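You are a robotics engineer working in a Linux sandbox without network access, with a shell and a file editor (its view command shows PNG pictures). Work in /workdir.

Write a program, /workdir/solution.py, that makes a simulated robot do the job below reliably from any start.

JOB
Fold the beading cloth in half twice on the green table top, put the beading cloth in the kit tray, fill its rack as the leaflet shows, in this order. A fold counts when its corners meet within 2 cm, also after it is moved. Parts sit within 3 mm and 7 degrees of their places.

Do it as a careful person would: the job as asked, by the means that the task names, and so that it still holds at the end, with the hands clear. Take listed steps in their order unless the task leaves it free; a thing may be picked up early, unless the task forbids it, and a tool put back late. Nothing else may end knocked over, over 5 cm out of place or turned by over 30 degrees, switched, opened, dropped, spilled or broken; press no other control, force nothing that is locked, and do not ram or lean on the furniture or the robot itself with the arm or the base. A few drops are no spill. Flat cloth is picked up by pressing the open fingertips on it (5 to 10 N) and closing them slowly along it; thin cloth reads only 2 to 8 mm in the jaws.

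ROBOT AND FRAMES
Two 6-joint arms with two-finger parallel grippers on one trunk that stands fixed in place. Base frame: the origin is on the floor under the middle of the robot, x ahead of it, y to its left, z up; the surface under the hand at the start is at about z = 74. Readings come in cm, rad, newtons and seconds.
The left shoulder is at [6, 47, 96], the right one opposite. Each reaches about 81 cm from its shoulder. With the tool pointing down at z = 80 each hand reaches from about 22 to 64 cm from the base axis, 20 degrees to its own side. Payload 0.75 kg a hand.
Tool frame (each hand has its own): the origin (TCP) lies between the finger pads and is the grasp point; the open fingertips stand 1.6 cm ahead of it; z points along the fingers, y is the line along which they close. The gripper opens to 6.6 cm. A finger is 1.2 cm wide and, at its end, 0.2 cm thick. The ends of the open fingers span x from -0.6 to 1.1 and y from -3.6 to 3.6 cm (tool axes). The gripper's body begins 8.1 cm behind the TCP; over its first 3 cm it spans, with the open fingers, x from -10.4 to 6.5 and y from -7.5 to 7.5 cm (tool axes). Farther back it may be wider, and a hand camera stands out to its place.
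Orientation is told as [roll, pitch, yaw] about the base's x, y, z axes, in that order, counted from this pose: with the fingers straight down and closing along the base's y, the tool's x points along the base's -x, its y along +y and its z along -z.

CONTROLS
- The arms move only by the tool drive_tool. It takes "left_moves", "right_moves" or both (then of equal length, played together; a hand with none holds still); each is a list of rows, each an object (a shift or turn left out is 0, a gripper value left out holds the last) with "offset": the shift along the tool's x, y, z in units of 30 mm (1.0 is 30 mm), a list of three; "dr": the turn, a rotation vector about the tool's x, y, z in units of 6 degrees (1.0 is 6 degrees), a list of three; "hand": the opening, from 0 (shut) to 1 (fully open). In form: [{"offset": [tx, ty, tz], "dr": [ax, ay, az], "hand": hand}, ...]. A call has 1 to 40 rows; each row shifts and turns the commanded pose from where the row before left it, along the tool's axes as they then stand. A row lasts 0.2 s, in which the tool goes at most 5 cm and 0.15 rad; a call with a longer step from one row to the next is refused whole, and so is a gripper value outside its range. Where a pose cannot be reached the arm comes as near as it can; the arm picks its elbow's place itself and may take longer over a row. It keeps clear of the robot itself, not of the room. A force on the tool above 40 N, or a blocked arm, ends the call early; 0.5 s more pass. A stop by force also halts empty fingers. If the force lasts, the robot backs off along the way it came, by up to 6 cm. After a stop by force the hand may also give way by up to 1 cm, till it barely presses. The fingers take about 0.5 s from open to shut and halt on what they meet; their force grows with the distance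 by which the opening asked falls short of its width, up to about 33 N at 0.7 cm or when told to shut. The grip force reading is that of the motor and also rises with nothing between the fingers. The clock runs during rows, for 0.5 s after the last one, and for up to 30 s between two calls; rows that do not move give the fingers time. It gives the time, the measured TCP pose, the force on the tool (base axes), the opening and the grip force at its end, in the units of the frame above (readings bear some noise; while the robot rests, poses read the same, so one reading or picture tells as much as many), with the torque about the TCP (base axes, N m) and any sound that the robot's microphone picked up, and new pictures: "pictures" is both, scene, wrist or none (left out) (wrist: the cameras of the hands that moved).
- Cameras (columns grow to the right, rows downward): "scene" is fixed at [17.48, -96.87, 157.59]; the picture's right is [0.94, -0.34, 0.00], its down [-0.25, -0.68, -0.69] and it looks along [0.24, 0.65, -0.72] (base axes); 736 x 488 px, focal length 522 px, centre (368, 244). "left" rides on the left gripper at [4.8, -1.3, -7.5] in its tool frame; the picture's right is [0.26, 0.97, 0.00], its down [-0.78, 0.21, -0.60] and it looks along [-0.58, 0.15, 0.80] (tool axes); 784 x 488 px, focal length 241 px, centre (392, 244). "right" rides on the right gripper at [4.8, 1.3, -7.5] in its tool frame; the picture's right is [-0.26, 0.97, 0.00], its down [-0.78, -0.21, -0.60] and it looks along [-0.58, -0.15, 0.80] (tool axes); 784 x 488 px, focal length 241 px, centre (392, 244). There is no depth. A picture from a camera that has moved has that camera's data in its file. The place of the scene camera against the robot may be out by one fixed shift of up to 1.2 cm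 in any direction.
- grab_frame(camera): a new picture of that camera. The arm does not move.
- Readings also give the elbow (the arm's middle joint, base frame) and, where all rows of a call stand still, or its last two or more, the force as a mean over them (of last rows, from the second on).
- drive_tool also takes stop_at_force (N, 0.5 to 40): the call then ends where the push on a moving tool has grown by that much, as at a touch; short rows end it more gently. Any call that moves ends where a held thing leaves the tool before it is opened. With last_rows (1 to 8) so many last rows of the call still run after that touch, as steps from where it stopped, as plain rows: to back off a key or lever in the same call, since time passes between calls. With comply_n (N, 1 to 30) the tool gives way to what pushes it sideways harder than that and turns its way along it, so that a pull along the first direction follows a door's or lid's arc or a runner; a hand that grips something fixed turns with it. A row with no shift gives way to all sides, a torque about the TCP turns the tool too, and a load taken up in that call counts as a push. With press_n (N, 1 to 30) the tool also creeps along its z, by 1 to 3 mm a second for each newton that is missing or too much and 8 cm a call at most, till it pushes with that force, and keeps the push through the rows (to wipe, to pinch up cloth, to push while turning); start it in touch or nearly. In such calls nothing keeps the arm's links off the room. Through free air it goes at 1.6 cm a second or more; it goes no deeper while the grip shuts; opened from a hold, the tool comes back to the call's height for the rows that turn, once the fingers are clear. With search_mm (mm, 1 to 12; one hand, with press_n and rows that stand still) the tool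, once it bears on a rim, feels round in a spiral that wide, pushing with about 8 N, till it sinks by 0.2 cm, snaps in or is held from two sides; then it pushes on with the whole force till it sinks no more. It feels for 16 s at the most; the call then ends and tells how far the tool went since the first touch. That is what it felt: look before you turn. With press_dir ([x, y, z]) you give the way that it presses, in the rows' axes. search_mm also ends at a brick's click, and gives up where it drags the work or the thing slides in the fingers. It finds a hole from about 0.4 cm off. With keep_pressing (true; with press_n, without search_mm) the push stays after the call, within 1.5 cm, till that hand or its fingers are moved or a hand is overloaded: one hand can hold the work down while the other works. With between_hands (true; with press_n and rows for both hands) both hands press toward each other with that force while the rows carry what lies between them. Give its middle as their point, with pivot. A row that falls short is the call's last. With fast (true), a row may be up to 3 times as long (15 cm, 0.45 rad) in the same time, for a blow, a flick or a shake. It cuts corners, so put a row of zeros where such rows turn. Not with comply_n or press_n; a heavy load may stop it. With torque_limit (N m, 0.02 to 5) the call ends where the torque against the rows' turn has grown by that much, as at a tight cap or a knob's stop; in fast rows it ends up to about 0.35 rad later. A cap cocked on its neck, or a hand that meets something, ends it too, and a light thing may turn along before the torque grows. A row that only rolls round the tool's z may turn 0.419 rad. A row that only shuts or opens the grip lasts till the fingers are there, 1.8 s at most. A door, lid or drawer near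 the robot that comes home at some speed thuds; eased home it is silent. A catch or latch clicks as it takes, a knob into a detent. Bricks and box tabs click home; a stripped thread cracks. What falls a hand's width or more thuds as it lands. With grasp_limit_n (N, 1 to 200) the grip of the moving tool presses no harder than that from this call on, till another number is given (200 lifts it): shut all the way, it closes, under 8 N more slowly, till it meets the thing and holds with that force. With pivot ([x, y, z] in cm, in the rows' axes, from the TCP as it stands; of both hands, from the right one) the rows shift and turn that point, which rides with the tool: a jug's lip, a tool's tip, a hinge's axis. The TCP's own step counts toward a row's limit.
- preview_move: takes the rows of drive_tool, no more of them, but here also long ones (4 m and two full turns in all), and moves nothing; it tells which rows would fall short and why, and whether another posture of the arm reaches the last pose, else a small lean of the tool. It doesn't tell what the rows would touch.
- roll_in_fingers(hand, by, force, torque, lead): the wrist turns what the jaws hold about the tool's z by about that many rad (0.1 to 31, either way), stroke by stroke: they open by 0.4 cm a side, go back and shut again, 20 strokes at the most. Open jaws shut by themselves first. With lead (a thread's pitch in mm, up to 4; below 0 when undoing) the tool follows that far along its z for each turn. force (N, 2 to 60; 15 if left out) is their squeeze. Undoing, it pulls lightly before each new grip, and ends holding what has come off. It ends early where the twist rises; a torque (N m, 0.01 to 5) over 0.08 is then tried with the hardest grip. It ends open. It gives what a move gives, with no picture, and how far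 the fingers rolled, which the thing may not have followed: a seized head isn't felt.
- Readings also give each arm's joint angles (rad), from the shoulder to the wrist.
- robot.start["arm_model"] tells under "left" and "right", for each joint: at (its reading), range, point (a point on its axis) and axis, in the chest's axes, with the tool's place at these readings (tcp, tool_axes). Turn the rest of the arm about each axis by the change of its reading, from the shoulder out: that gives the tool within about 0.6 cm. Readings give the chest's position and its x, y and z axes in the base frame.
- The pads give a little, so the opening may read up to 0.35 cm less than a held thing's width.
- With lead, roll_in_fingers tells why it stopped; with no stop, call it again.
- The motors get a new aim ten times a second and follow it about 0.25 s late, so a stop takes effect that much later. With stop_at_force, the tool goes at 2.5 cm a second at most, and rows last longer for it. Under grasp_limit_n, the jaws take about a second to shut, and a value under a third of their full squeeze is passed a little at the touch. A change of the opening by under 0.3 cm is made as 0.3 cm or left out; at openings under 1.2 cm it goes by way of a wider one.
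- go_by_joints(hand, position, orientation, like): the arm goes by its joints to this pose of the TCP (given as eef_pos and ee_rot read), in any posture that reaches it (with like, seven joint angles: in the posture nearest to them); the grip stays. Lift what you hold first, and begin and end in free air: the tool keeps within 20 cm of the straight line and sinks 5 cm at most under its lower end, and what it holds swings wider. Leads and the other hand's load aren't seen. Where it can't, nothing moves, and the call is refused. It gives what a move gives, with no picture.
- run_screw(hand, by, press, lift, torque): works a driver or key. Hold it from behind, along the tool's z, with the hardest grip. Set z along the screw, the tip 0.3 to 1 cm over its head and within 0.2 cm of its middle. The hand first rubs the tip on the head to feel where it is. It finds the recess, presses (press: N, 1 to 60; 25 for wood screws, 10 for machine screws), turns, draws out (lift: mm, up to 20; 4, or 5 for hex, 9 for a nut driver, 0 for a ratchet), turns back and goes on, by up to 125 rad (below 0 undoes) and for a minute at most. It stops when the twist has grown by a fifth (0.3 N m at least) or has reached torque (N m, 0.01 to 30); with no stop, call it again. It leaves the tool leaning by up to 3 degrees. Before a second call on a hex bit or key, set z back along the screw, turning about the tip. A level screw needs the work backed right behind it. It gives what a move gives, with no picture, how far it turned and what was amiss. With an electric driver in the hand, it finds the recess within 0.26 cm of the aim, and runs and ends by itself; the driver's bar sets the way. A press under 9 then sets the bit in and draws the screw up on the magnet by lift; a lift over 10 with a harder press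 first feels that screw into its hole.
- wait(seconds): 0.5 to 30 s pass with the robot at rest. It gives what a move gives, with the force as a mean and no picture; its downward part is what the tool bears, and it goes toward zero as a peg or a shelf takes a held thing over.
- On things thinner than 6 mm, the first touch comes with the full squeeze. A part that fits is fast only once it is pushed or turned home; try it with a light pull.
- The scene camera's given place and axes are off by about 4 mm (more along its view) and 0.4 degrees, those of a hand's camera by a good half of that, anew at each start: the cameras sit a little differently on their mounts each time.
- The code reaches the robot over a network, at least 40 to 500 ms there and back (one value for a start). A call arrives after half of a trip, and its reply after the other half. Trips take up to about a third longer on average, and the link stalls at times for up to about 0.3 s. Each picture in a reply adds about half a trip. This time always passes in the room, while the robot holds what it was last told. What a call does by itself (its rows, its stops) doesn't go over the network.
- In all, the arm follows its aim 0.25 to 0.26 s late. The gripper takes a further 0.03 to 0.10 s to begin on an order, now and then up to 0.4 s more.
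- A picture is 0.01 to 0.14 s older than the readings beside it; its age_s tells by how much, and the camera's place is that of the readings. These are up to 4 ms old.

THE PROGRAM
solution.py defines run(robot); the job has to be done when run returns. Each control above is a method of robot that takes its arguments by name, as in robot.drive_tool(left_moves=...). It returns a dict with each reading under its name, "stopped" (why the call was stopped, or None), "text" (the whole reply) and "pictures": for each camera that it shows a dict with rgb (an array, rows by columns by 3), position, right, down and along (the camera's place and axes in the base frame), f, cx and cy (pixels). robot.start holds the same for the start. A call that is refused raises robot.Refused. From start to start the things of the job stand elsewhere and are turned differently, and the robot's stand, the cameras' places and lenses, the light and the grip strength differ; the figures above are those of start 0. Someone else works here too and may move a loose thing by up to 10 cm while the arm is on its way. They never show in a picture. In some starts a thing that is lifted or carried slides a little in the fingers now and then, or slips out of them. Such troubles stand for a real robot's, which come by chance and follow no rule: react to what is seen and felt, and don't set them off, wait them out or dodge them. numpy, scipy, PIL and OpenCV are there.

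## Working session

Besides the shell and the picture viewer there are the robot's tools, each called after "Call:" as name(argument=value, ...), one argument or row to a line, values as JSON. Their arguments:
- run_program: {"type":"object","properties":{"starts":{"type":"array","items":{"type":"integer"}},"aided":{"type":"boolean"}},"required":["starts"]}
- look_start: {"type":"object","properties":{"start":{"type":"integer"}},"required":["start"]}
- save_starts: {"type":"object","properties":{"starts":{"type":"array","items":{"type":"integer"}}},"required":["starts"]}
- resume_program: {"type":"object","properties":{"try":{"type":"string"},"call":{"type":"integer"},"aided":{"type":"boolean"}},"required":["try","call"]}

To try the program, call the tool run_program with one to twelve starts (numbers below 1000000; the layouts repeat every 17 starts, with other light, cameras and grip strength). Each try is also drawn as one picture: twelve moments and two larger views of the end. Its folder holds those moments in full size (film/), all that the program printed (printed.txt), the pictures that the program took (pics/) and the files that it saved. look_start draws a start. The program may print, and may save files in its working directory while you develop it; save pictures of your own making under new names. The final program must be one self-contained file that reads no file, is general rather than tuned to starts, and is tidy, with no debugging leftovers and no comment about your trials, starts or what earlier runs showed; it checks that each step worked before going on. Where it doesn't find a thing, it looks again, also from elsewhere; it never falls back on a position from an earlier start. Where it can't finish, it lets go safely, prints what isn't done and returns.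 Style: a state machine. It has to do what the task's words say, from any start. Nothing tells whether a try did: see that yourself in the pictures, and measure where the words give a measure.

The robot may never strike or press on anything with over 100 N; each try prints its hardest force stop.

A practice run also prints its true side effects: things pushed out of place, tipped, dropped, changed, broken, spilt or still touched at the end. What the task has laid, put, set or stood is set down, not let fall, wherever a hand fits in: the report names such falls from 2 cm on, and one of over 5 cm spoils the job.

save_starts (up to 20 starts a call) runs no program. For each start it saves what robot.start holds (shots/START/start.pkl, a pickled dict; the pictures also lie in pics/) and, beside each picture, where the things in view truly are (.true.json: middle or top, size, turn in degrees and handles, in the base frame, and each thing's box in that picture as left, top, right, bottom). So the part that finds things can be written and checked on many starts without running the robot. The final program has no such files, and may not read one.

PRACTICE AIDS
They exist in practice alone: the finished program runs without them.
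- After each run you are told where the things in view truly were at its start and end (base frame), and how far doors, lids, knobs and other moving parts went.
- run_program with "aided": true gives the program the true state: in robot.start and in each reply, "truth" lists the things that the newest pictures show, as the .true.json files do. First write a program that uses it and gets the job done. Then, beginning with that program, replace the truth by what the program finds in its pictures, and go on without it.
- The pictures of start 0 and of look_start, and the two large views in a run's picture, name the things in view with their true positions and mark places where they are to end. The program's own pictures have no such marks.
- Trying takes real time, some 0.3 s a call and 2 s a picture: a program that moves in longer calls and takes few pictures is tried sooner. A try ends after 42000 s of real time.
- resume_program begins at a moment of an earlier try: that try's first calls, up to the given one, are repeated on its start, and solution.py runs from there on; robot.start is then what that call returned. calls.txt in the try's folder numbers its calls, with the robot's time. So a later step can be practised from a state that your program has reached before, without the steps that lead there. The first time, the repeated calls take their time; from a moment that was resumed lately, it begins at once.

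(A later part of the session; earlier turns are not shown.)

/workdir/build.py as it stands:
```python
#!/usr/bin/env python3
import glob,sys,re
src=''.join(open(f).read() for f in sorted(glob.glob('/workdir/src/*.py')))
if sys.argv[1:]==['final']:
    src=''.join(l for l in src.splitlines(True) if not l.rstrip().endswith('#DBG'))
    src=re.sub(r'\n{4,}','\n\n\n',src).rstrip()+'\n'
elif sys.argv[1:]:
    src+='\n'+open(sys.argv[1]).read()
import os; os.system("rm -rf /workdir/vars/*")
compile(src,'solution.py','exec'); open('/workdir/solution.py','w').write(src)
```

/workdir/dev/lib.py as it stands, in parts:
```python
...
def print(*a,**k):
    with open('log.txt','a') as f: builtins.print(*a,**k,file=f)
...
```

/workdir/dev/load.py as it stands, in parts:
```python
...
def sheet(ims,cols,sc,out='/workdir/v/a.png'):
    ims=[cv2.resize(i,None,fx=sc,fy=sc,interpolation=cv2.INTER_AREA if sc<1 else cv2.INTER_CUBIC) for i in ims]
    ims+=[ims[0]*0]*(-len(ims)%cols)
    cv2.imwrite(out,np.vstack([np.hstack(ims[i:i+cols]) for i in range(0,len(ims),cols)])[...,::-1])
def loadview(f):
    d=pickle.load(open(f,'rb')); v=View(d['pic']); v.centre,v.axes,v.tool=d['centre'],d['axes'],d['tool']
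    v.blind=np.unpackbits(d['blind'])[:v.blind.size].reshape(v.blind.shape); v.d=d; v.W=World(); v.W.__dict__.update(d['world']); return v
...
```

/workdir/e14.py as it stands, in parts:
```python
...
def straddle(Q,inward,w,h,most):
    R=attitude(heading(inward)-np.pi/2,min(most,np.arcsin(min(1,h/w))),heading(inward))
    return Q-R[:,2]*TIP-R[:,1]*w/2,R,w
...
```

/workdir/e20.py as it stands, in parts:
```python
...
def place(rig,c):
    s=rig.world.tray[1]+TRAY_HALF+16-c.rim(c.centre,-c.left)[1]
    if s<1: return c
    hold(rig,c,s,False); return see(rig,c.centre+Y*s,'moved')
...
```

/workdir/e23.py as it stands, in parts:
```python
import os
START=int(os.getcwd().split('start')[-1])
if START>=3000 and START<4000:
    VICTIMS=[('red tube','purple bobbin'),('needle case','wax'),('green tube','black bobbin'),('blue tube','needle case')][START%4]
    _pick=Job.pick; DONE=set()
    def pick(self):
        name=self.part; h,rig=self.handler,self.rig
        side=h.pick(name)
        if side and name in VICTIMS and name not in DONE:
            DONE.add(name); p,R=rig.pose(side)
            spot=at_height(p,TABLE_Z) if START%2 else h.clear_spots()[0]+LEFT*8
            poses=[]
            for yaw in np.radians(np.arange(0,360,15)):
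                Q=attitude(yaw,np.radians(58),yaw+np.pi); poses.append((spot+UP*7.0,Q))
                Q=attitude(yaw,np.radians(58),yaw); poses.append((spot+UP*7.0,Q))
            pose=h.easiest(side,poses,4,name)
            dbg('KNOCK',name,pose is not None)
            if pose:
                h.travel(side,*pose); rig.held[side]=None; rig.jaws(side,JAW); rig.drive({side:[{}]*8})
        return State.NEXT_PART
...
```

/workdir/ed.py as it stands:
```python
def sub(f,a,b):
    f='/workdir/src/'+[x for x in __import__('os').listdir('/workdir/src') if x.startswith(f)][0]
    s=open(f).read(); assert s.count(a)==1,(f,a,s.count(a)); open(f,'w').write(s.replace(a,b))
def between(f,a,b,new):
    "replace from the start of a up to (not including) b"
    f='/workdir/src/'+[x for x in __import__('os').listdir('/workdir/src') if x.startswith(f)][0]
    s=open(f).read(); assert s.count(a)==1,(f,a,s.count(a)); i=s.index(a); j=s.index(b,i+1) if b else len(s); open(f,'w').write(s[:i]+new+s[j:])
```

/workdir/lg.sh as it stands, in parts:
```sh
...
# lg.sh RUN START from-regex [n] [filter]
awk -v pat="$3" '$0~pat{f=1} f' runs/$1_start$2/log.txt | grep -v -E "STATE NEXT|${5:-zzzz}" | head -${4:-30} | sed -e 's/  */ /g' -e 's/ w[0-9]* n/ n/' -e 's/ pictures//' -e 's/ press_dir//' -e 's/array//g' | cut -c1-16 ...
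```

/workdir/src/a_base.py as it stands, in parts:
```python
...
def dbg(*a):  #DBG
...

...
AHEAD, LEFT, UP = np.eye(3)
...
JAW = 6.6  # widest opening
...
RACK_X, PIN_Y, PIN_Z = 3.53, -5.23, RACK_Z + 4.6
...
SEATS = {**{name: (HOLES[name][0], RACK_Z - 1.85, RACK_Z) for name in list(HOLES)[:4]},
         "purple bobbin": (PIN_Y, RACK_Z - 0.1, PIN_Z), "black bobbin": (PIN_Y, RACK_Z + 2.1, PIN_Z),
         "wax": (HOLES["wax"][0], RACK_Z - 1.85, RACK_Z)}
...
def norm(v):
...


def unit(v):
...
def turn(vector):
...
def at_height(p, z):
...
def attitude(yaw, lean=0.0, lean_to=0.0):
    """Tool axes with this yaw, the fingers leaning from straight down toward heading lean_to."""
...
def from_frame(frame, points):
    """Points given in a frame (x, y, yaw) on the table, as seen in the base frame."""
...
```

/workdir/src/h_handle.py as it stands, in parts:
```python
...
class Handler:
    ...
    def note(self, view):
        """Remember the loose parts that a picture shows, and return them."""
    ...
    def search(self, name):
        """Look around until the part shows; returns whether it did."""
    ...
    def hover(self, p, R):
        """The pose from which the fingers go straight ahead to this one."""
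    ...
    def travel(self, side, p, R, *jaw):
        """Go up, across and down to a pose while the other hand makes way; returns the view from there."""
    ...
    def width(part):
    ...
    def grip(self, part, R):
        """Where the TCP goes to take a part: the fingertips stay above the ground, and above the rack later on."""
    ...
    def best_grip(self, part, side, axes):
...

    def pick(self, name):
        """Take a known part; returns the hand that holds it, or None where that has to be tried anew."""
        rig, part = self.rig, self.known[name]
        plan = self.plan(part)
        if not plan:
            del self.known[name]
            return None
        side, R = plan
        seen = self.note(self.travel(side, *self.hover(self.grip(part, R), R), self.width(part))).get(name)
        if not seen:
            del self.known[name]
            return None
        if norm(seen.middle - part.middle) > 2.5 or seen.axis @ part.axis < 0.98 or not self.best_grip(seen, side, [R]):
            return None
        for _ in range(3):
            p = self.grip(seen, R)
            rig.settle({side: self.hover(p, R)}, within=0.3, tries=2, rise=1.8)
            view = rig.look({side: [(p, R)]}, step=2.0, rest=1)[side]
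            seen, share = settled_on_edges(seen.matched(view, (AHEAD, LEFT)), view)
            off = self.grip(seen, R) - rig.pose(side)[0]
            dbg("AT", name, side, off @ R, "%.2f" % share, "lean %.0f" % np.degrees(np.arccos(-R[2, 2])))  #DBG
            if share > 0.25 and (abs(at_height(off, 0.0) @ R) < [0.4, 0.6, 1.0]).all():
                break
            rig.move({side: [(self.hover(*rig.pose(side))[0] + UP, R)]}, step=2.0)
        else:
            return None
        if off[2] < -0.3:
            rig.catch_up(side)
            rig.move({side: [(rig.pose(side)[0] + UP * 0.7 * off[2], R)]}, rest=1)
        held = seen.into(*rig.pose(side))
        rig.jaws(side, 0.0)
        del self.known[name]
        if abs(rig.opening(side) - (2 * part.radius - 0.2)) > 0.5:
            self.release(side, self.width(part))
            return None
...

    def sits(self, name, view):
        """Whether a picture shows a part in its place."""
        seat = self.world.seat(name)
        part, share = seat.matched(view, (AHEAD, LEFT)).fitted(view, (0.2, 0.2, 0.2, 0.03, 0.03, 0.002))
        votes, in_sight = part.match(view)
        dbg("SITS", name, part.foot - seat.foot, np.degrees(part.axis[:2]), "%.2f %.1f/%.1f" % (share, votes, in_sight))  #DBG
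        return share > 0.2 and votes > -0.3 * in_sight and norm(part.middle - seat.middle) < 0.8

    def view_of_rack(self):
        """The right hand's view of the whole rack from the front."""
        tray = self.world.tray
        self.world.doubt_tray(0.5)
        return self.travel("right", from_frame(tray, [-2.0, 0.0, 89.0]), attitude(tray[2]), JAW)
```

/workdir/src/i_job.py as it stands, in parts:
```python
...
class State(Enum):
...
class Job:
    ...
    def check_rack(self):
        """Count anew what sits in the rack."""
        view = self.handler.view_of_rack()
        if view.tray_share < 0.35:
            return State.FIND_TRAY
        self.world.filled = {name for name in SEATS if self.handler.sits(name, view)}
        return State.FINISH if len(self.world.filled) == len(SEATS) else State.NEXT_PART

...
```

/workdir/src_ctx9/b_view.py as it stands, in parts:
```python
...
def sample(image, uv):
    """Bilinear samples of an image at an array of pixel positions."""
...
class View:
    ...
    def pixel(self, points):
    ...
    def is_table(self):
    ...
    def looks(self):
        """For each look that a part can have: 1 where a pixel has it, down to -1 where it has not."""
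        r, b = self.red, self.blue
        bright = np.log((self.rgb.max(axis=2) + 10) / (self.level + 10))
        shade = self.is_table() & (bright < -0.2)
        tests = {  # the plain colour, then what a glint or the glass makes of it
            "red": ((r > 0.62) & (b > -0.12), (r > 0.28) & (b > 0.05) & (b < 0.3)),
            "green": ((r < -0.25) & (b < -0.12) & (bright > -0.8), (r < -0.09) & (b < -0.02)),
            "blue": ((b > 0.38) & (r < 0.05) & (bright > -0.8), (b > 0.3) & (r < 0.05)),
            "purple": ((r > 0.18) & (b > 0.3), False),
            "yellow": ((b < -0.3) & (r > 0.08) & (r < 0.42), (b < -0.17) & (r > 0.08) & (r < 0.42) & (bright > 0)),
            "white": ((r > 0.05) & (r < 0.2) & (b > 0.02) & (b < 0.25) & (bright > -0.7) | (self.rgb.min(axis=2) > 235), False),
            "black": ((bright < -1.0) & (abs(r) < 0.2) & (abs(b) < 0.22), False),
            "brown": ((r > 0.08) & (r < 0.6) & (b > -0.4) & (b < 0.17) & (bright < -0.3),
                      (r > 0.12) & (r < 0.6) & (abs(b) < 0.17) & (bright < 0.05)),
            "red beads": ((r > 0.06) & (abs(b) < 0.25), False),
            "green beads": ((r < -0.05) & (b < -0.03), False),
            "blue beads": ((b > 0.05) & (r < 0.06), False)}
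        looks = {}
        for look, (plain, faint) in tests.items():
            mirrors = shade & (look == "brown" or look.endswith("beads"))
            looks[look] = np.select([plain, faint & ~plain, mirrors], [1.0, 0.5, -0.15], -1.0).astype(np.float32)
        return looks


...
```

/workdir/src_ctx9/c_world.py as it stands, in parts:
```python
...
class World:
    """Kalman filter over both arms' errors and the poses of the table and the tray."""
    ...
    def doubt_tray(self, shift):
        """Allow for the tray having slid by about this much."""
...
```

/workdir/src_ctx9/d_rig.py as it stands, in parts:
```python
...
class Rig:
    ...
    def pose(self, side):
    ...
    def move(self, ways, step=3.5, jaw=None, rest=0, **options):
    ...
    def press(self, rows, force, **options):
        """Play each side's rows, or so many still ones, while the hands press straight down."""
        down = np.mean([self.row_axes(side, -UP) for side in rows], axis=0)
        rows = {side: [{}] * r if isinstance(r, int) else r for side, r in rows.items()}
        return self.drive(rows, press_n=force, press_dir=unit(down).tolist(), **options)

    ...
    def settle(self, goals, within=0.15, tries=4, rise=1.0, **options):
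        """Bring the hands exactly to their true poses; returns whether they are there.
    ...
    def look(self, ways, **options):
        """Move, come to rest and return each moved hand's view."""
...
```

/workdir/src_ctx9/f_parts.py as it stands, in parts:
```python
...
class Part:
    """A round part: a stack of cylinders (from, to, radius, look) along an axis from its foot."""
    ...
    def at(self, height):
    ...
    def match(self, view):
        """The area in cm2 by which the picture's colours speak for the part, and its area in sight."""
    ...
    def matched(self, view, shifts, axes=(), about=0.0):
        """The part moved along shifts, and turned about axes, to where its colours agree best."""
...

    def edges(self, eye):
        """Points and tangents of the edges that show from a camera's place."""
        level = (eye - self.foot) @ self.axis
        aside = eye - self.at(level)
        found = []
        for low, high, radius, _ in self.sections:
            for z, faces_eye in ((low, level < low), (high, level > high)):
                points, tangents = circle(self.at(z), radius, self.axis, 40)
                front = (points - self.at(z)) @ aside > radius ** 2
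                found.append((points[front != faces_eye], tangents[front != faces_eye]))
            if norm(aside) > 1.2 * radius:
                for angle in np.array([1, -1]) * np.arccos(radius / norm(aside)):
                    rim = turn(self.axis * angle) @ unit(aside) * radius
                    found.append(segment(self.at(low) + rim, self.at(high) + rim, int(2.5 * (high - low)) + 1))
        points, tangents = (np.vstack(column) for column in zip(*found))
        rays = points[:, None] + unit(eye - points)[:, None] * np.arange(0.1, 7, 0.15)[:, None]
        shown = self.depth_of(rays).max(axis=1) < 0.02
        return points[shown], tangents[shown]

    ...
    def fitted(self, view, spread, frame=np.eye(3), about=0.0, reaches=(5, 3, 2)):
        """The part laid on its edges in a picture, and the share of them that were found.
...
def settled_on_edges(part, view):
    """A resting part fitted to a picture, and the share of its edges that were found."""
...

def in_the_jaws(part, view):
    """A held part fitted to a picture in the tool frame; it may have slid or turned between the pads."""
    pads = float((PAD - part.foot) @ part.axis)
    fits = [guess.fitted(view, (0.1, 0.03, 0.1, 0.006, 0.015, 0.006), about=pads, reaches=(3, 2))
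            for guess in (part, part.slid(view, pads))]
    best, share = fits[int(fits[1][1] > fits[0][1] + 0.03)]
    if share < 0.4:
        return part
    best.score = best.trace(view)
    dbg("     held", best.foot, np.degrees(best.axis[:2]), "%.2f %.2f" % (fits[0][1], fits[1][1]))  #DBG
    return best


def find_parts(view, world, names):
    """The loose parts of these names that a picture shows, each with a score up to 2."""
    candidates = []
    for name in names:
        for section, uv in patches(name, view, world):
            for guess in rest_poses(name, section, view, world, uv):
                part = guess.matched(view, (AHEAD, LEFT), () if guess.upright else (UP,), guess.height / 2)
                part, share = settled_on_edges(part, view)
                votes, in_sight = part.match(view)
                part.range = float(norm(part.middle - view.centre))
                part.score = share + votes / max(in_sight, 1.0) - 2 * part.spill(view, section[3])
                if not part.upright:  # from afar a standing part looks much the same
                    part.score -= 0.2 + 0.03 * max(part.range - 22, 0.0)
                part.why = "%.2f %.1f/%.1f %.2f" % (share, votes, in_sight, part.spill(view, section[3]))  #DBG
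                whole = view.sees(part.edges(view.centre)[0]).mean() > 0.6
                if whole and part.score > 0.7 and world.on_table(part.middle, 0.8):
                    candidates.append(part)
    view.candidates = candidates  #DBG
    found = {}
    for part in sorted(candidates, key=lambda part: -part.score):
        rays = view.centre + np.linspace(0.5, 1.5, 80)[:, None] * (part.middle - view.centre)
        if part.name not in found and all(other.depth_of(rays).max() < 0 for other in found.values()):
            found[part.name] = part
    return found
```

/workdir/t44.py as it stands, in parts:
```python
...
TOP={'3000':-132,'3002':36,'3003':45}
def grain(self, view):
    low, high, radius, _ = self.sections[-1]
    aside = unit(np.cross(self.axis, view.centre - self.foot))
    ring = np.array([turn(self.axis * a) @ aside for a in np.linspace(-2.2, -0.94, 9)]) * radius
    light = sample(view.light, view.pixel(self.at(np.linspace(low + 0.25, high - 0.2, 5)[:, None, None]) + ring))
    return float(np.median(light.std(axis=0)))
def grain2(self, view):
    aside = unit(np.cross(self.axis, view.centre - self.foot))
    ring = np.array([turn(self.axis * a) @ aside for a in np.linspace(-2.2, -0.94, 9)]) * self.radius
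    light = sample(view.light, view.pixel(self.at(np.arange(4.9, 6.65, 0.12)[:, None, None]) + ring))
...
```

```bash
cd /workdir && cp -r src src_ctx10 && python3 - <<'E'
from ed import *
sub('b','''((b < -0.3) & (r > 0.08) & (r < 0.42), (b < -0.17) & (r > 0.08) & (r < 0.42) & (bright > 0)),''',
 '''((b < -0.3) & ochre, (b < -0.17) & ochre & (bright > 0)),''')
sub('b','''        shade = self.is_table() & (bright < -0.2)
''','''        shade, ochre = self.is_table() & (bright < -0.2), (r > 0.08) & (r < 0.42 + 0.12 * self.glare)
''')
sub('f','''    def edges(self, eye):''','''    def grain(self, view):
        """How mottled the topmost section shows: a cap is smooth, beads are not."""
        low, high, radius, _ = self.sections[-1]
        aside = unit(np.cross(self.axis, view.centre - self.foot)) * radius
        arc = np.array([turn(self.axis * angle) @ aside for angle in np.linspace(-2.2, -0.94, 9)])
        points = self.at(np.linspace(low + 0.25, high - 0.2, 5)[:, None, None]) + arc
        return float(np.median(sample(view.light, view.pixel(points)).std(axis=0)))

    def edges(self, eye):''')
sub('f','''                part, share = settled_on_edges(part, view)
                votes''','''                ways = [part]
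                if name.endswith("tube") and not part.upright:
                    ways.append(Part(name, part.at(part.height), -part.axis))
                part, share = min((settled_on_edges(way, view) for way in ways), key=lambda fit: fit[0].grain(view))
                votes''')
between('h','''        seen = self.note(self.travel(side, *self.hover(self.grip(part, R), R), self.width(part))).get(name)''','''        if off[2] < -0.3:''','''        seen = self.note(self.travel(side, *self.hover(self.grip(part, R), R), self.width(part))).get(name)
        if not seen:
            del self.known[name]
            return None
        if norm(seen.middle - part.middle) > 2.5 or seen.axis @ part.axis < 0.98 or not self.best_grip(seen, side, [R]):
            return None
        seen = self.straddle(side, seen, R)
        if not seen:
            return None
        off = self.grip(seen, R) - rig.pose(side)[0]
''')
sub('h','''    def pick(self, name):''','''    def straddle(self, side, part, R):
        """Bring the open fingers down around a part; returns it as seen from there, or None where it has gone."""
        rig = self.rig
        for _ in range(3):
            p = self.grip(part, R)
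            rig.settle({side: self.hover(p, R)}, within=0.3, tries=2, rise=1.8, pictures="wrist")
            if not is_at(part, rig.view(side)):
                return None
            view = rig.look({side: [(p, R)]}, step=2.0, rest=1)[side]
            seen, share = settled_on_edges(part.matched(view, (AHEAD, LEFT)), view)
            off = self.grip(seen, R) - rig.pose(side)[0]
            dbg("AT", part.name, side, off @ R, "%.2f" % share, "lean %.0f" % np.degrees(np.arccos(-R[2, 2])))  #DBG
            if share > 0.25 and (abs(at_height(off, 0.0) @ R) < [0.4, 0.6, 1.0]).all():
                return seen
            rig.move({side: [(self.hover(*rig.pose(side))[0] + UP, R)]}, step=2.0)
            if share > 0.25:
                part = seen
        return None

    def pick(self, name):''')
sub('f','''def in_the_jaws(part, view):''','''def is_at(part, view):
    """Whether a picture shows a resting part where it is thought to be."""
    seen, share = settled_on_edges(part.matched(view, (AHEAD, LEFT)), view)
    dbg("     is_at", seen.middle - part.middle, "%.2f %.1f/%.1f" % (share, *seen.match(view)))  #DBG
    return share > 0.2 and seen.match(view)[0] > 0 and norm(seen.middle - part.middle) < 1.0


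def in_the_jaws(part, view):''')
between('h','''    def sits(self, name, view):''','','''    def sits(self, name, view):
        """Whether a picture shows a part in its place."""
        seat = self.world.seat(name)
        for guess in (seat, seat.matched(view, (AHEAD, LEFT))):
            part, share = guess.fitted(view, (0.2, 0.2, 0.2, 0.03, 0.03, 0.002))
            votes, in_sight = part.match(view)
            dbg("SITS", name, part.foot - seat.foot, np.degrees(part.axis[:2]), "%.2f %.1f/%.1f" % (share, votes, in_sight))  #DBG
            if share > 0.25 and votes > -0.3 * in_sight and norm(part.middle - seat.middle) < 0.8:
                return True
        return False

    def view_of_rack(self):
        """The right hand's view of the whole rack."""
        tray = self.world.tray
        self.world.doubt_tray(0.3)
        return self.travel("right", from_frame(tray, [RACK_X + 0.5, 0.0, 90.0]), attitude(tray[2]), JAW)

    def view_of_seat(self, name):
        """The right hand's close view of one place in the rack."""
        return self.travel("right", at_height(self.world.seat(name).foot, 87.0), attitude(self.world.tray[2] + np.pi / 2), JAW)
''')
between('i','''        view = self.handler.view_of_rack()''','''        return State.FINISH if len''','''        handler, thought = self.handler, self.world.filled
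        view = handler.view_of_rack()
        if view.tray_share < 0.35:
            return State.FIND_TRAY
        seen = {name for name in SEATS if handler.sits(name, view)}
        self.world.filled = seen | {name for name in thought - seen if handler.sits(name, handler.view_of_seat(name))}
''')
E
./build.py e23.py && python3 lint.py; cat > cs.py <<'E'
import sys,re,glob,numpy as np,itertools
for d in sorted(sum([glob.glob(f'runs/{r}_start*') for r in sys.argv[1:]],[])):
    out=[];st=''
    for l in open(d+'/log.txt'):
        if l.startswith('STATE') and 'INSPECT' not in l: st=l.split()[1]
        m=re.match(r'look(\d) TRUE (\[\[.*\]\])',l)
        if m:
            c=np.array(eval(m.group(2)))[:,:2]; D=np.linalg.norm(c[:,None]-c,axis=2)
            if m.group(1)=='1': out.append('%s %.1f/%.1f'%(st[:4],*np.sort(D[np.triu_indices(4,1)])[:2]))
            if m.group(1)=='2': out.append('%s %.1f'%(st[:4],D.max()))
    s=int(d.split('start')[1]); print(d[5:],s%17,*out)
E
python3 cs.py 031 035
```

```text
no attr world __dict__ 782
unused ['info', 'pairs', 'why']
long [306]
031_start102 0 FIRS 0.8/0.9 SECO 0.9 MAKE 1.0 MAKE 0.9 STOW 0.6
031_start103 1 FIND 46.1 FIND 32.2/32.3 FIND 46.1 FIND 46.1 FIND 46.1 FIND 46.1 FIND 46.1 STOW 45.8 STOW 45.9 STOW 45.9 STOW 45.9 STOW 45.9 STOW 45.9 STOW 45.9 STOW 45.9 STOW 45.9 SMOO 45.9 SMOO 45.9 SMOO 45.9 SMOO 45.9 SMOO 45.9 SMOO 45.9 SMOO 45.9
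031_start104 2 FIRS 0.8/0.9 SECO 1.3 MAKE 1.2 STOW 0.9
031_start105 3 FIRS 0.8/0.9 SECO 0.9 MAKE 0.8 MAKE 0.8 STOW 1.2
031_start106 4 FIRS 0.9/0.9 SECO 1.2 MAKE 1.1 STOW 1.4
031_start107 5 FIRS 0.8/0.9 SECO 1.2 MAKE 1.3 MAKE 1.3 STOW 0.7
031_start108 6 FIRS 0.8/0.9 SECO 1.5 MAKE 1.4 MAKE 1.4 STOW 0.6
031_start109 7 FIRS 0.9/0.9 SECO 0.8 MAKE 0.9 STOW 1.0
031_start112 10 FIRS 0.9/0.9 SECO 1.3 MAKE 1.3 MAKE 1.3 SMOO 1.3 SMOO 1.3 SMOO 1.3 SMOO 1.3 SMOO 1.3 SMOO 1.3 SMOO 1.3 STOW 1.6
031_start113 11 FIRS 0.8/0.9 SECO 0.9 MAKE 0.9 STOW 1.3
031_start114 12 FIRS 0.9/0.9 SECO 1.2 STOW 0.8
031_start115 13 FIRS 0.8/0.9 SECO 0.9 MAKE 0.9 MAKE 0.9 SMOO 0.9 SMOO 0.9 SMOO 0.9 SMOO 0.9 SMOO 0.9 SMOO 0.9 SMOO 0.9 SMOO 0.9 SMOO 0.9 SMOO 0.9 SMOO 0.9 SMOO 0.9 STOW 1.4 STOW 1.4 STOW 1.4
035_start102 0 FIRS 0.7/0.9 SECO 1.1 MAKE 1.1 STOW 1.3
035_start103 1 FIRS 0.8/0.9 SECO 1.0 MAKE 1.1 STOW 1.1
035_start110 8 FIRS 0.8/0.9 SECO 0.9 MAKE 0.9 STOW 1.2
035_start111 9 FIRS 0.9/0.9 SECO 0.9 MAKE 1.0 STOW 0.8
035_start112 10 FIRS 0.9/0.9 SECO 1.1 MAKE 1.1 STOW 1.5
035_start115 13 FIRS 0.8/0.9 SECO 2.0 MAKE 2.1 STOW 1.4
035_start2021 15 FIRS 0.7/0.9 SECO 0.9 MAKE 0.9 MAKE 0.9 STOW 1.1 STOW 1.1
035_start2032 9 FIRS 0.9/1.0 SECO 1.0 MAKE 1.0 STOW 1.1
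035_start3000 8 FIRS 0.7/0.8 SECO 8.6 SMOO 1.0 MAKE 1.0 STOW 0.6
035_start3001 9 FIRS 0.8/0.9 SECO 0.9 MAKE 0.9 STOW 1.1
035_start3002 10 FIRS 0.9/0.9 SECO 1.6 MAKE 1.6 STOW 2.1
035_start3003 11 FIRS 1.0/1.0 SECO 1.6 MAKE 1.6 STOW 1.9
```

```bash
cd /workdir && cat > cs2.py <<'E'
import sys,re,glob,numpy as np
np.set_printoptions(precision=1,suppress=True,linewidth=200,floatmode='fixed',sign=' ')
acc={}
for d in sorted(sum([glob.glob(f'runs/{r}_start*') for r in sys.argv[1:]],[])):
    st='';res={}
    for l in open(d+'/log.txt'):
        if l.startswith('STATE') and 'INSPECT' not in l: st=l.split()[1][:4]
        m=re.match(r'look(\d) TRUE (\[\[.*\]\])',l)
        if m: res[{'SMOO':'SECO'}.get(st,st) if st!='SMOO' or 'MAKE' not in res else 'MAKE']=np.array(eval(m.group(2)))
    if 'SECO' not in res or 'FIRS' not in res: continue
    c=res['FIRS']; left=np.argsort(-c[:,1])[:2]; right=np.argsort(-c[:,1])[2:]
    left=left[np.argsort(c[left,2])]; right=right[np.argsort(c[right,2])]
    o=[left[0],left[1],right[1],right[0]]   # bottom to top after fold 2
    s=int(d.split('start')[1]); line=f'{d[5:8]} {s:4d} {s%17:2d} {o[0]}{o[1]}{o[2]}{o[3]}'
    for k in('SECO','STOW'):
        if k in res:
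            e=(res[k][o]-res[k][o[0]])[1:,:2]; acc.setdefault(k,[]).append(e); line+=' | '+' '.join('%4.1f,%4.1f'%tuple(x) for x in e)
    print(line, 'z',res['STOW'][o,2]-74 if 'STOW' in res else '')
for k,v in acc.items(): print(k,np.mean(v,0).ravel(),np.std(v,0).ravel())
E
python3 cs2.py 031 035
```

```text
031  102  0 3012 | -0.2, 0.8  0.2, 0.9  0.2, 0.6 | -0.3, 0.5  0.0, 0.3 -0.1, 0.0 z [ 0.6  0.8  0.9  1.1]
031  104  2 3012 | -0.5, 0.9 -0.4, 1.2  0.0, 0.6 | -0.5, 0.7 -0.5, 0.4 -0.3, 0.0 z [ 0.6  0.8  0.9  1.2]
031  105  3 3012 | -0.4, 0.8 -0.3, 0.5  0.0, 0.1 | -0.3, 0.3 -0.3,-0.2 -0.1,-0.9 z [ 0.6  0.8  1.0  1.1]
031  106  4 3012 | -0.1, 0.9 -0.3, 0.1 -0.2,-0.3 | -0.3, 0.3 -0.5,-0.5 -0.5,-1.1 z [ 0.6  0.8  0.9  1.1]
031  107  5 3012 | -0.2, 0.8 -0.1, 1.2  0.1, 0.7 | -0.4, 0.6 -0.3, 0.4 -0.4, 0.0 z [ 0.6  0.8  0.9  1.1]
031  108  6 3012 | -0.2, 0.8 -0.1, 1.5  0.1, 0.9 | -0.2, 0.6 -0.2, 0.6 -0.2, 0.2 z [ 0.6  0.8  0.9  1.1]
031  109  7 3012 | -0.4, 0.7 -0.6, 0.4 -0.4,-0.1 | -0.5, 0.5 -0.7,-0.1 -0.7,-0.5 z [ 0.6  0.8  0.9  1.1]
031  112 10 3012 | -0.3, 0.9 -1.1,-0.1 -0.6,-0.3 | -0.4, 0.5 -1.3,-0.6 -1.2,-0.9 z [ 0.6  0.8  0.9  1.0]
031  113 11 3012 | -0.4, 0.8 -0.2, 0.7  0.1, 0.4 | -0.5, 0.4 -0.3,-0.2 -0.4,-0.9 z [ 0.6  0.8  0.9  1.1]
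031  114 12 3012 | -0.6, 0.8 -0.6, 1.0 -0.3, 0.5 | -0.6, 0.5 -0.6, 0.3 -0.5,-0.2 z [ 0.6  0.8  0.9  1.1]
031  115 13 3012 | -0.4, 0.8 -0.3, 0.5 -0.3,-0.1 | -0.4, 0.3 -0.5,-0.4 -0.6,-1.1 z [ 0.6  0.8  1.0  1.2]
035  102  0 3012 | -0.3, 0.7  0.0, 0.4  0.3,-0.2 | -0.4, 0.4  0.0, 0.0 -0.1,-0.9 z [ 0.6  0.8  0.9  1.1]
035  103  1 3012 | -0.3, 0.8  0.0, 1.0  0.1, 0.5 | -0.5, 0.3 -0.2, 0.0 -0.4,-0.8 z [ 0.6  0.8  0.9  1.1]
035  110  8 3012 | -0.4, 0.7 -0.2, 0.3  0.0,-0.1 | -0.5, 0.3 -0.2,-0.3 -0.3,-0.9 z [ 0.6  0.8  0.9  1.1]
035  111  9 3012 | -0.2, 0.9 -0.2, 0.9 -0.1, 0.8 | -0.4, 0.7 -0.4, 0.2 -0.4, 0.2 z [ 0.6  0.8  0.9  1.1]
035  112 10 3012 | -0.3, 0.9 -0.6, 0.2 -0.4,-0.2 | -0.4, 0.2 -0.8,-0.6 -0.8,-1.2 z [ 0.6  0.7  0.9  1.1]
035  115 13 3012 | -0.2, 0.8  0.3, 2.0  0.4, 1.3 | -0.3, 0.7  0.4, 1.3  0.4, 0.8 z [ 0.6  0.7  0.9  1.3]
035 2021 15 3012 | -0.4, 0.8 -0.5, 0.5 -0.4, 0.1 | -0.4, 0.5 -0.6,-0.1 -0.6,-0.6 z [ 0.6  0.8  1.0  1.1]
035 2032  9 3012 | -0.4, 0.8  0.4, 0.8  0.6, 0.5 | -0.5, 0.5  0.2, 0.1  0.2,-0.4 z [ 0.6  0.8  0.9  1.1]
035 3000  8 3012 | -0.2, 0.9 -0.4, 0.9 -0.2, 0.6 | -0.1, 0.6 -0.3, 0.3 -0.3, 0.1 z [ 0.6  0.8  0.9  1.1]
035 3001  9 3012 | -0.3, 0.8  0.3, 0.8  0.4, 0.3 | -0.4, 0.4  0.2, 0.2  0.1,-0.6 z [ 0.6  0.8  0.9  1.2]
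035 3002 10 3012 | -0.2, 1.0 -1.2,-0.1 -1.0,-0.4 | -0.5, 0.2 -1.4,-1.0 -1.4,-1.6 z [ 0.6  0.7  0.8  1.0]
035 3003 11 3012 | -0.3, 1.0 -0.3,-0.2  0.0,-0.6 | -0.5, 0.6 -0.4,-0.5 -0.3,-1.3 z [ 0.6  0.8  0.9  1.2]
SECO [-0.3  0.8 -0.3  0.7 -0.1  0.2] [ 0.1  0.1  0.4  0.5  0.4  0.5]
STOW [-0.4  0.5 -0.4 -0.0 -0.4 -0.5] [ 0.1  0.2  0.4  0.5  0.4  0.6]
```

```bash
cd /workdir && for s in 035_start115 035_start3003 035_start3002; do awk '/STATE SECOND/{f=1} /STATE (MAKE|STOW|SMOOTH)/{f=0} f' runs/$s/log.txt | grep -v -E "settle" | sed -e 's/  */ /g' -e 's/ w[0-9]* n/ n/' -e 's/ l \[.*//' -e 's/ pictures//' -e 's/ press_dir//' -e 's/ t[0-9.]* n/ n/'| cut -c1-150; done
```

```text
STATE SECOND_FOLD 
 [14] n5
 [15] n1 r [37.42 -9.82 79.68] 2.30 F2.3 T0.11 o4.75 g0.0 
 [16] n5 r [37.3 -9.74 76.76] 2.26 F2.4 T0.14 o4.75 g0.1 
 [17] n5 r [37.6 -9.98 76.69] 2.59 F1.4 T0.08 o4.75 g0.0 
 [18] n5 r [37.49 -9.96 76.83] 2.08 F-0.1 T0.09 o4.75 g0.1 
 [19] n4 r [37.61 -9.88 75.79] 2.37 F13.4 T0.44 o4.78 g0.7 press_n 
 [20] n6 r [37.61 -9.88 75.78] 2.20 F14.1 T-0.08 o4.78 g0.7 press_n comply_n 
 [21] n17 r [38.45 -7.84 75.84] 2.39 F13.2 T-0.10 o0.28 g33.3 press_n 
 [22] n15 r [ 37.71 -12.35 87.45] -0.94 F0.5 T-0.13 o0.25 g33.3 
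 view right (106, 111, 197) 47 0.47 [-0.02 0.05 -0. ] [ 0.09 0.13 -0.18] [-0.01 -0.02 -0. ]
 [23] n6 r [36.57 -3.54 83.2 ] -1.08 F1.6 T0.01 o0.25 g32.8 
 view right (129, 131, 148) 91 0.92 [-0.01 0.05 0.05] [ 0.02 0.16 -0.12] [-0.01 -0.01 -0. ]
 [24] n8 r [37.92 4.2 77.79] 10.05 F1.4 T0.17 o0.25 g32.3 
 [25] n10 r [37.31 6.22 82.55] 16.27 F-2.6 T-0.02 o3.5 g0.1 
STATE INSPECT_CLOTH 
 [26] n6 r [36.39 -0.11 92.3 ] 2.97 F-2.3 T-0.09 o6.6 g0.0 
 view right (155, 155, 174) 92 0.94 [-0.03 0.03 -0.05] [ 0.12 0.02 -0.19] [-0.02 -0. 0. ]
CLOTH 2 [16.87 17.07] 263 [36.55 1.31 74.8 ] [36.67 0.03 74. ] [1 0 1 0]
look2 TRUE [[28.8, 8.6, 74.2], [29.3, 9.8, 74.4], [29.4, 9.1, 74.7], [29.0, 7.8, 74.1]] 76.2 0.29
STATE SECOND_FOLD 
 [15] n7
 [16] n1 r [ 42.84 -19.05 79.68] 2.09 F2.2 T0.06 o4.81 g0.1 
 [17] n5 r [ 42.92 -18.94 76.86] 2.47 F2.3 T0.07 o4.81 g0.1 
 [18] n5 r [ 43. -19.06 76.76] 2.31 F3.1 T0.07 o4.81 g0.0 
 [19] n4 r [ 42.91 -19.14 75.76] 2.48 F18.6 T0.58 o4.85 g1.0 press_n 
 [20] n6 r [ 42.99 -19.11 75.75] 2.01 F14.9 T-0.25 o4.81 g0.1 press_n comply_n 
 [21] n17 r [ 43.69 -17.52 75.82] 1.95 F13.6 T-0.13 o0.28 g32.6 press_n 
 [22] n12 r [ 43.04 -15.97 87.34] -0.90 F-0.3 T-0.07 o0.25 g33.4 
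 view right (131, 131, 184) 71 0.71 [ 0.07 -0.05 0.07] [0.08 0.18 0.04] [-0.03 -0.01 -0. ]
 [23] n6 r [42.03 -6.92 83.3 ] -0.85 F0.5 T-0.06 o0.25 g33.0 
 view right (92, 92, 103) 53 0.91 [-0. -0.01 0.03] [ 0.01 -0. 0.17] [-0.01 -0. -0. ]
 [24] n8 r [42.58 -0.03 77.19] 9.24 F3.3 T0.19 o0.25 g33.0 
 [25] n10 r [41.77 2.51 82.16] 16.15 F-4.5 T0.00 o3.45 g0.1 
STATE INSPECT_CLOTH 
 [26] n6 r [40.48 -4.06 92.16] 2.81 F-2.7 T0.01 o6.6 g0.0 
 view right (113, 113, 123) 60 0.95 [ 0.03 -0.02 -0.04] [-0.02 -0.12 0.13] [ 0.02 -0.01 0. ]
CLOTH 2 [16.5 16.8] 256 [41.4 -3.5 74.8] [41.53 -3.65 74. ] [1 1 1 1]
look2 TRUE [[33.4, 5.2, 74.2], [33.4, 4.0, 74.4], [33.7, 3.6, 74.6], [33.7, 4.2, 74.1]] 76.2 0.27
STATE SECOND_FOLD 
 [18] n5
 [19] n1 r [43.16 -9.49 81.59] 3.33 F1.7 T-0.02 o4.83 g0.1 
 [20] n5 r [43.28 -9.45 78.78] 3.25 F2.5 T0.13 o4.83 g0.1 
 [21] n5 r [42.53 -9.97 76.93] 2.63 F3.2 T0.10 o4.83 g0.0 
 [22] n4 r [42.62 -9.99 75.76] 2.74 F13.8 T0.49 o4.86 g1.6 press_n 
 [23] n6 r [42.63 -9.99 75.74] 2.45 F13.5 T0.38 o4.86 g1.4 press_n comply_n 
 [24] n17 r [43.46 -8.07 75.76] 2.98 F13.8 T-0.10 o0.36 g12.8 press_n 
 [25] n15 r [ 42.62 -12.29 87.31] -1.31 F-0.1 T-0.08 o0.3 g10.3 
 view right (117, 118, 203) 51 0.50 [ 0.01 0.04 -0.01] [ 0.15 0.01 -0.08] [-0.04 -0.01 -0. ]
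 [26] n6 r [41.71 -3.3 83.1 ] 0.40 F0.2 T-0.05 o0.3 g10.1 
 view right (145, 146, 159) 91 0.95 [-0.02 0.06 0.11] [ 0.12 0.32 -0.11] [-0.05 0.01 -0. ]
 [27] n8 r [42.27 4.39 77.3 ] 21.34 F2.4 T0.13 o0.3 g10.5 
 [28] n10 r [42.02 6.66 82.76] 27.89 F-3.5 T-0.04 o3.48 g0.0 
STATE INSPECT_CLOTH 
 [29] n6 r [40.88 0.44 92.19] 15.07 F-1.5 T-0.08 o6.57 g0.0 
 view right (83, 83, 97) 42 0.92 [-0.07 -0.03 -0.11] [-0.07 -0.08 0.03] [ 0.01 -0.02 0. ]
CLOTH 2 [16.5 17.25] 250 [40.47 1.08 74.8 ] [41.69 0.59 74. ] [1 1 0 1]
look2 TRUE [[33.8, 9.6, 74.2], [32.8, 8.5, 74.4], [33.0, 8.2, 74.5], [34.0, 8.6, 74.1]] 76.2 0.27
```

```bash
cd /workdir && cat > cs3.py <<'E'
exec(open('dev/load.py').read())
import re
rows=[]
def arr(s): return np.array([float(x) for x in s.split()])
for d in sorted(sum([glob.glob(f'runs/{r}_start*') for r in sys.argv[1:]],[])):
    L=open(d+'/log.txt').read().split('\n')
    i0=[i for i,l in enumerate(L) if l.startswith('STATE SECOND')]
    if not i0: continue
    i0=i0[0]; c1=np.array(eval(re.search(r'(\[\[.*\]\])',[l for l in L[:i0] if 'TRUE' in l][-1]).group(1)))
    t2=[l for l in L[i0:] if l.startswith('look2 TRUE')]
    if not t2: continue
    c2=np.array(eval(re.search(r'(\[\[.*\]\])',t2[0]).group(1)))
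    calls=[]
    for l in L[i0+1:]:
        if l.startswith('STATE'): break
        m=re.match(r'\s+\[(\d+)\].* r \[(.*?)\] (\S+) F(\S+) T(\S+) o(\S+) g(\S+)(.*)',l)
        if m: calls.append((int(m.group(1)),arr(m.group(2)),float(m.group(3)),float(m.group(6)),m.group(8)))
    k=[i for i,c in enumerate(calls) if 'comply' in c[4]][0]
    pre,post,lift,mid,lay,rel=[calls[k+j] for j in range(6)]
    dd=pickle.load(open(f'{d}/v{mid[0]:03d}_right.pkl','rb')); W=World(); W.__dict__.update(dd['world'])
    tr=[t for t in dd['truth'] if t['name']=='kit tray'][0]; g=from_frame(W.tray,[16,0,0])[:2]-np.array(tr['centre'][:2])
    e=(c2[[1,2]].mean(0)-c2[3])[:2]
    if abs(e).max()>3: continue
    edge=c1[[1,2]].mean(0); tipy=lay[1][1]+1.65*np.sin(np.radians(lay[2]))
    f=[pre[1][1]-g[1]-edge[1], post[1][1]-pre[1][1], tipy-g[1]-c2[3][1], lay[1][2], lay[2], lift[3], c2[3][1]-c1[3][1], pre[1][0]-g[0]-edge[0], post[1][0]-pre[1][0], lay[1][0]-g[0]-c2[3][0], c1[3][0]-c1[2][0]]
    rows.append(np.r_[e,f]); print(d[5:8],d.split('start')[1].rjust(4),e,g,np.array(f))
R=np.array(rows); names='bite shift tipy z lean o drag gx sx layx skew'.split()
print('sd',R.std(0))
for k,cols in ((1,[0,1,2,3,4,5,6]),(1,[0,2]),(1,[0,2,3]),(1,[0,1,2,3]),(0,[7,8,9,10,4]),(0,[7,9]),(0,[7,9,4])):
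    A=np.c_[R[:,2:][:,cols]-R[:,2:][:,cols].mean(0),np.ones(len(R))]; w=np.linalg.lstsq(A,R[:,k],rcond=None)[0]
    print('xy'[k],dict(zip([names[c] for c in cols],w.round(2).tolist())),'res %.2f'%np.sqrt(((A@w-R[:,k])**2).sum()/(len(R)-len(w))))
E
python3 cs3.py 031 035
```

```text
Traceback (most recent call last):
  File "/workdir/cs3.py", line 21, in <module>
    tr=[t for t in dd['truth'] if t['name']=='kit tray'][0]; g=from_frame(W.tray,[16,0,0])[:2]-np.array(tr['centre'][:2])
                                                                                                        ~~^^^^^^^^^^
KeyError: 'centre'
```

```bash
cd /workdir && python3 - <<'E'
import pickle,glob
for f in ('runs/035_start115/v023_right.pkl','runs/035_start115/v002_right.pkl'):
    d=pickle.load(open(f,'rb')); print([{k:t[k] for k in t if k not in('box',)} for t in d['truth'] if t['name']=='kit tray'])
E
```

```text
[{'name': 'kit tray', 'top': [50.0, -25.5, 74.5], 'size': [22.6, 22.6], 'yaw': -90.0}, {'name': 'kit tray', 'centre': [46.0, -25.5, 77.5], 'size': [24.0, 32.0, 7.1], 'yaw': -90.0, 'tilt': 0, 'foot_top_z': [74.0, 81.1]}]
[{'name': 'kit tray', 'top': [50.0, -25.5, 74.5], 'size': [22.6, 22.6], 'yaw': -90.0}, {'name': 'kit tray', 'centre': [46.0, -25.5, 77.5], 'size': [24.0, 32.0, 7.1], 'yaw': -90.0, 'tilt': 0, 'foot_top_z': [74.0, 81.1]}]
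```

```bash
cd /workdir && sed -i "s/if t\['name'\]=='kit tray'\]\[0\]; g=/if t['name']=='kit tray' and 'centre' in t][0]; g=/" cs3.py && python3 cs3.py 031 035
```

```text
031  102 [0.2  0.75] [-0.43 -0.  ] [ 1.6   1.81 -2.85 77.26  0.    0.27 -8.    9.48  0.5   9.6  -0.1 ]
031  104 [-0.2  0.9] [-0.17  0.09] [  1.32   1.81  -3.21  77.32   0.01   0.27 -12.1    9.2    0.62   8.81   0.3 ]
031  105 [-0.15  0.3 ] [-0.9  -0.09] [ 1.79  1.72 -2.38 77.42 -0.13  0.32 -8.2   9.72  0.42  9.65 -0.9 ]
031  106 [-0.25 -0.1 ] [0.38 0.29] [ 1.03  1.77 -3.22 77.06 -0.03  0.3  -8.6   9.25  0.48  8.51  0.5 ]
031  107 [0.   0.95] [-0.29  0.03] [ 1.51  1.76 -2.92 77.41 -0.4   0.27 -8.2   9.1   0.57  9.06  0.  ]
031  108 [0.  1.2] [-0.17  0.07] [  1.45   1.74  -2.91  77.67  10.07   0.27 -11.8    9.26   0.61   9.18   0.  ]
031  109 [-0.5   0.15] [-0.07  0.12] [ 1.66  1.74 -3.17 77.3  -0.18  0.29 -8.    9.38  0.53  8.85  0.  ]
031  112 [-0.85 -0.2 ] [-0.26  0.16] [  1.44   1.81  -3.65  77.18  18.9    0.32 -13.     9.45   0.74   8.66   0.9 ]
031  113 [-0.05  0.55] [-0.13 -0.2 ] [ 1.38  1.5  -3.38 77.63  9.94  0.27 -7.6   9.49  0.72  9.44  0.1 ]
031  114 [-0.45  0.75] [-0.48  0.53] [ 1.69  1.65 -3.02 77.38 -0.25  0.27 -5.8   9.36  0.38  8.99 -0.5 ]
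031  115 [-0.3  0.2] [-0.15  0.03] [  1.33   1.94  -4.02  77.68  10.1    0.28 -12.3    9.19   0.63   8.81   0.6 ]
035  102 [0.15 0.1 ] [-0.44 -0.  ] [ 1.52  1.73 -3.01 77.36 -0.08  0.27 -8.    9.38  0.53  9.57 -0.4 ]
035  103 [0.05 0.75] [-0.69 -0.11] [ 1.44  1.77 -3.01 77.52 -0.1   0.29 -8.3   9.52  0.55  9.4   0.4 ]
035  110 [-0.1  0.1] [ 0.06 -0.1 ] [ 1.27  1.76 -3.   77.44 -0.06  0.32 -7.9   9.29  0.37  9.02 -0.1 ]
035  111 [-0.15  0.85] [0.05 0.15] [ 1.18  1.83 -3.14 77.35 -0.42  0.27 -8.5   9.21  0.48  8.76  0.7 ]
035  112 [-0.5  0. ] [-0.19  0.12] [  1.13   1.99  -3.82  77.23  19.32   0.3  -12.7    9.24   0.82   8.7    0.7 ]
035  115 [0.35 1.65] [-0.07  0.05] [  1.27   2.04  -3.36  77.79  10.05   0.25 -13.     9.03   0.84   8.99   0.7 ]
035 2021 [-0.45  0.3 ] [0.04 0.24] [ 1.2   1.75 -3.26 77.18 -0.1   0.29 -8.1   9.27  0.61  8.66  0.5 ]
035 2032 [0.5  0.65] [ 0.04 -0.02] [ 1.26  1.72 -3.18 77.39 -0.3   0.27 -8.5   9.16  0.53  9.01  0.6 ]
035 3001 [0.35 0.55] [-0.15  0.07] [ 1.13  1.74 -3.11 77.37 -0.46  0.28 -8.4   9.11  0.45  9.19  0.7 ]
035 3002 [-1.1  -0.25] [-0.08  0.01] [  0.95   1.92  -3.62  77.3   21.34   0.3  -12.3    9.41   0.83   8.35   1.2 ]
035 3003 [-0.15 -0.4 ] [-0.2  -0.25] [ 1.44  1.59 -3.72 77.19  9.24  0.25 -7.3   9.29  0.7   9.08 -0.3 ]
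sd [0.37 0.5  0.21 0.12 0.36 0.18 7.26 0.02 2.18 0.16 0.14 0.35 0.5 ]
y {'bite': -0.21, 'shift': 0.58, 'tipy': 0.79, 'z': 1.05, 'lean': -0.01, 'o': -12.3, 'drag': -0.08} res 0.26
y {'bite': -0.13, 'tipy': 0.62} res 0.49
y {'bite': -0.4, 'tipy': 0.64, 'z': 1.8} res 0.36
y {'bite': -0.24, 'shift': 0.85, 'tipy': 0.69, 'z': 1.69} res 0.36
x {'gx': -1.39, 'sx': 0.05, 'layx': 1.07, 'skew': 0.23, 'lean': -0.02} res 0.14
x {'gx': -1.7, 'layx': 1.02} res 0.16
x {'gx': -1.59, 'layx': 0.92, 'lean': -0.01} res 0.15
```

```bash
cd /workdir && python3 - <<'E'
exec(open('dev/load.py').read())
ims=[]
for f in ('035_start115/v022','035_start115/v023','035_start3002/v025','035_start3002/v026','035_start3003/v022','035_start3003/v023'):
    v=loadview('runs/'+f+'_right.pkl'); ims.append(v.d['pic']['rgb'][:400])
sheet(ims,2,0.8)
E
```

```text
(no output)
```

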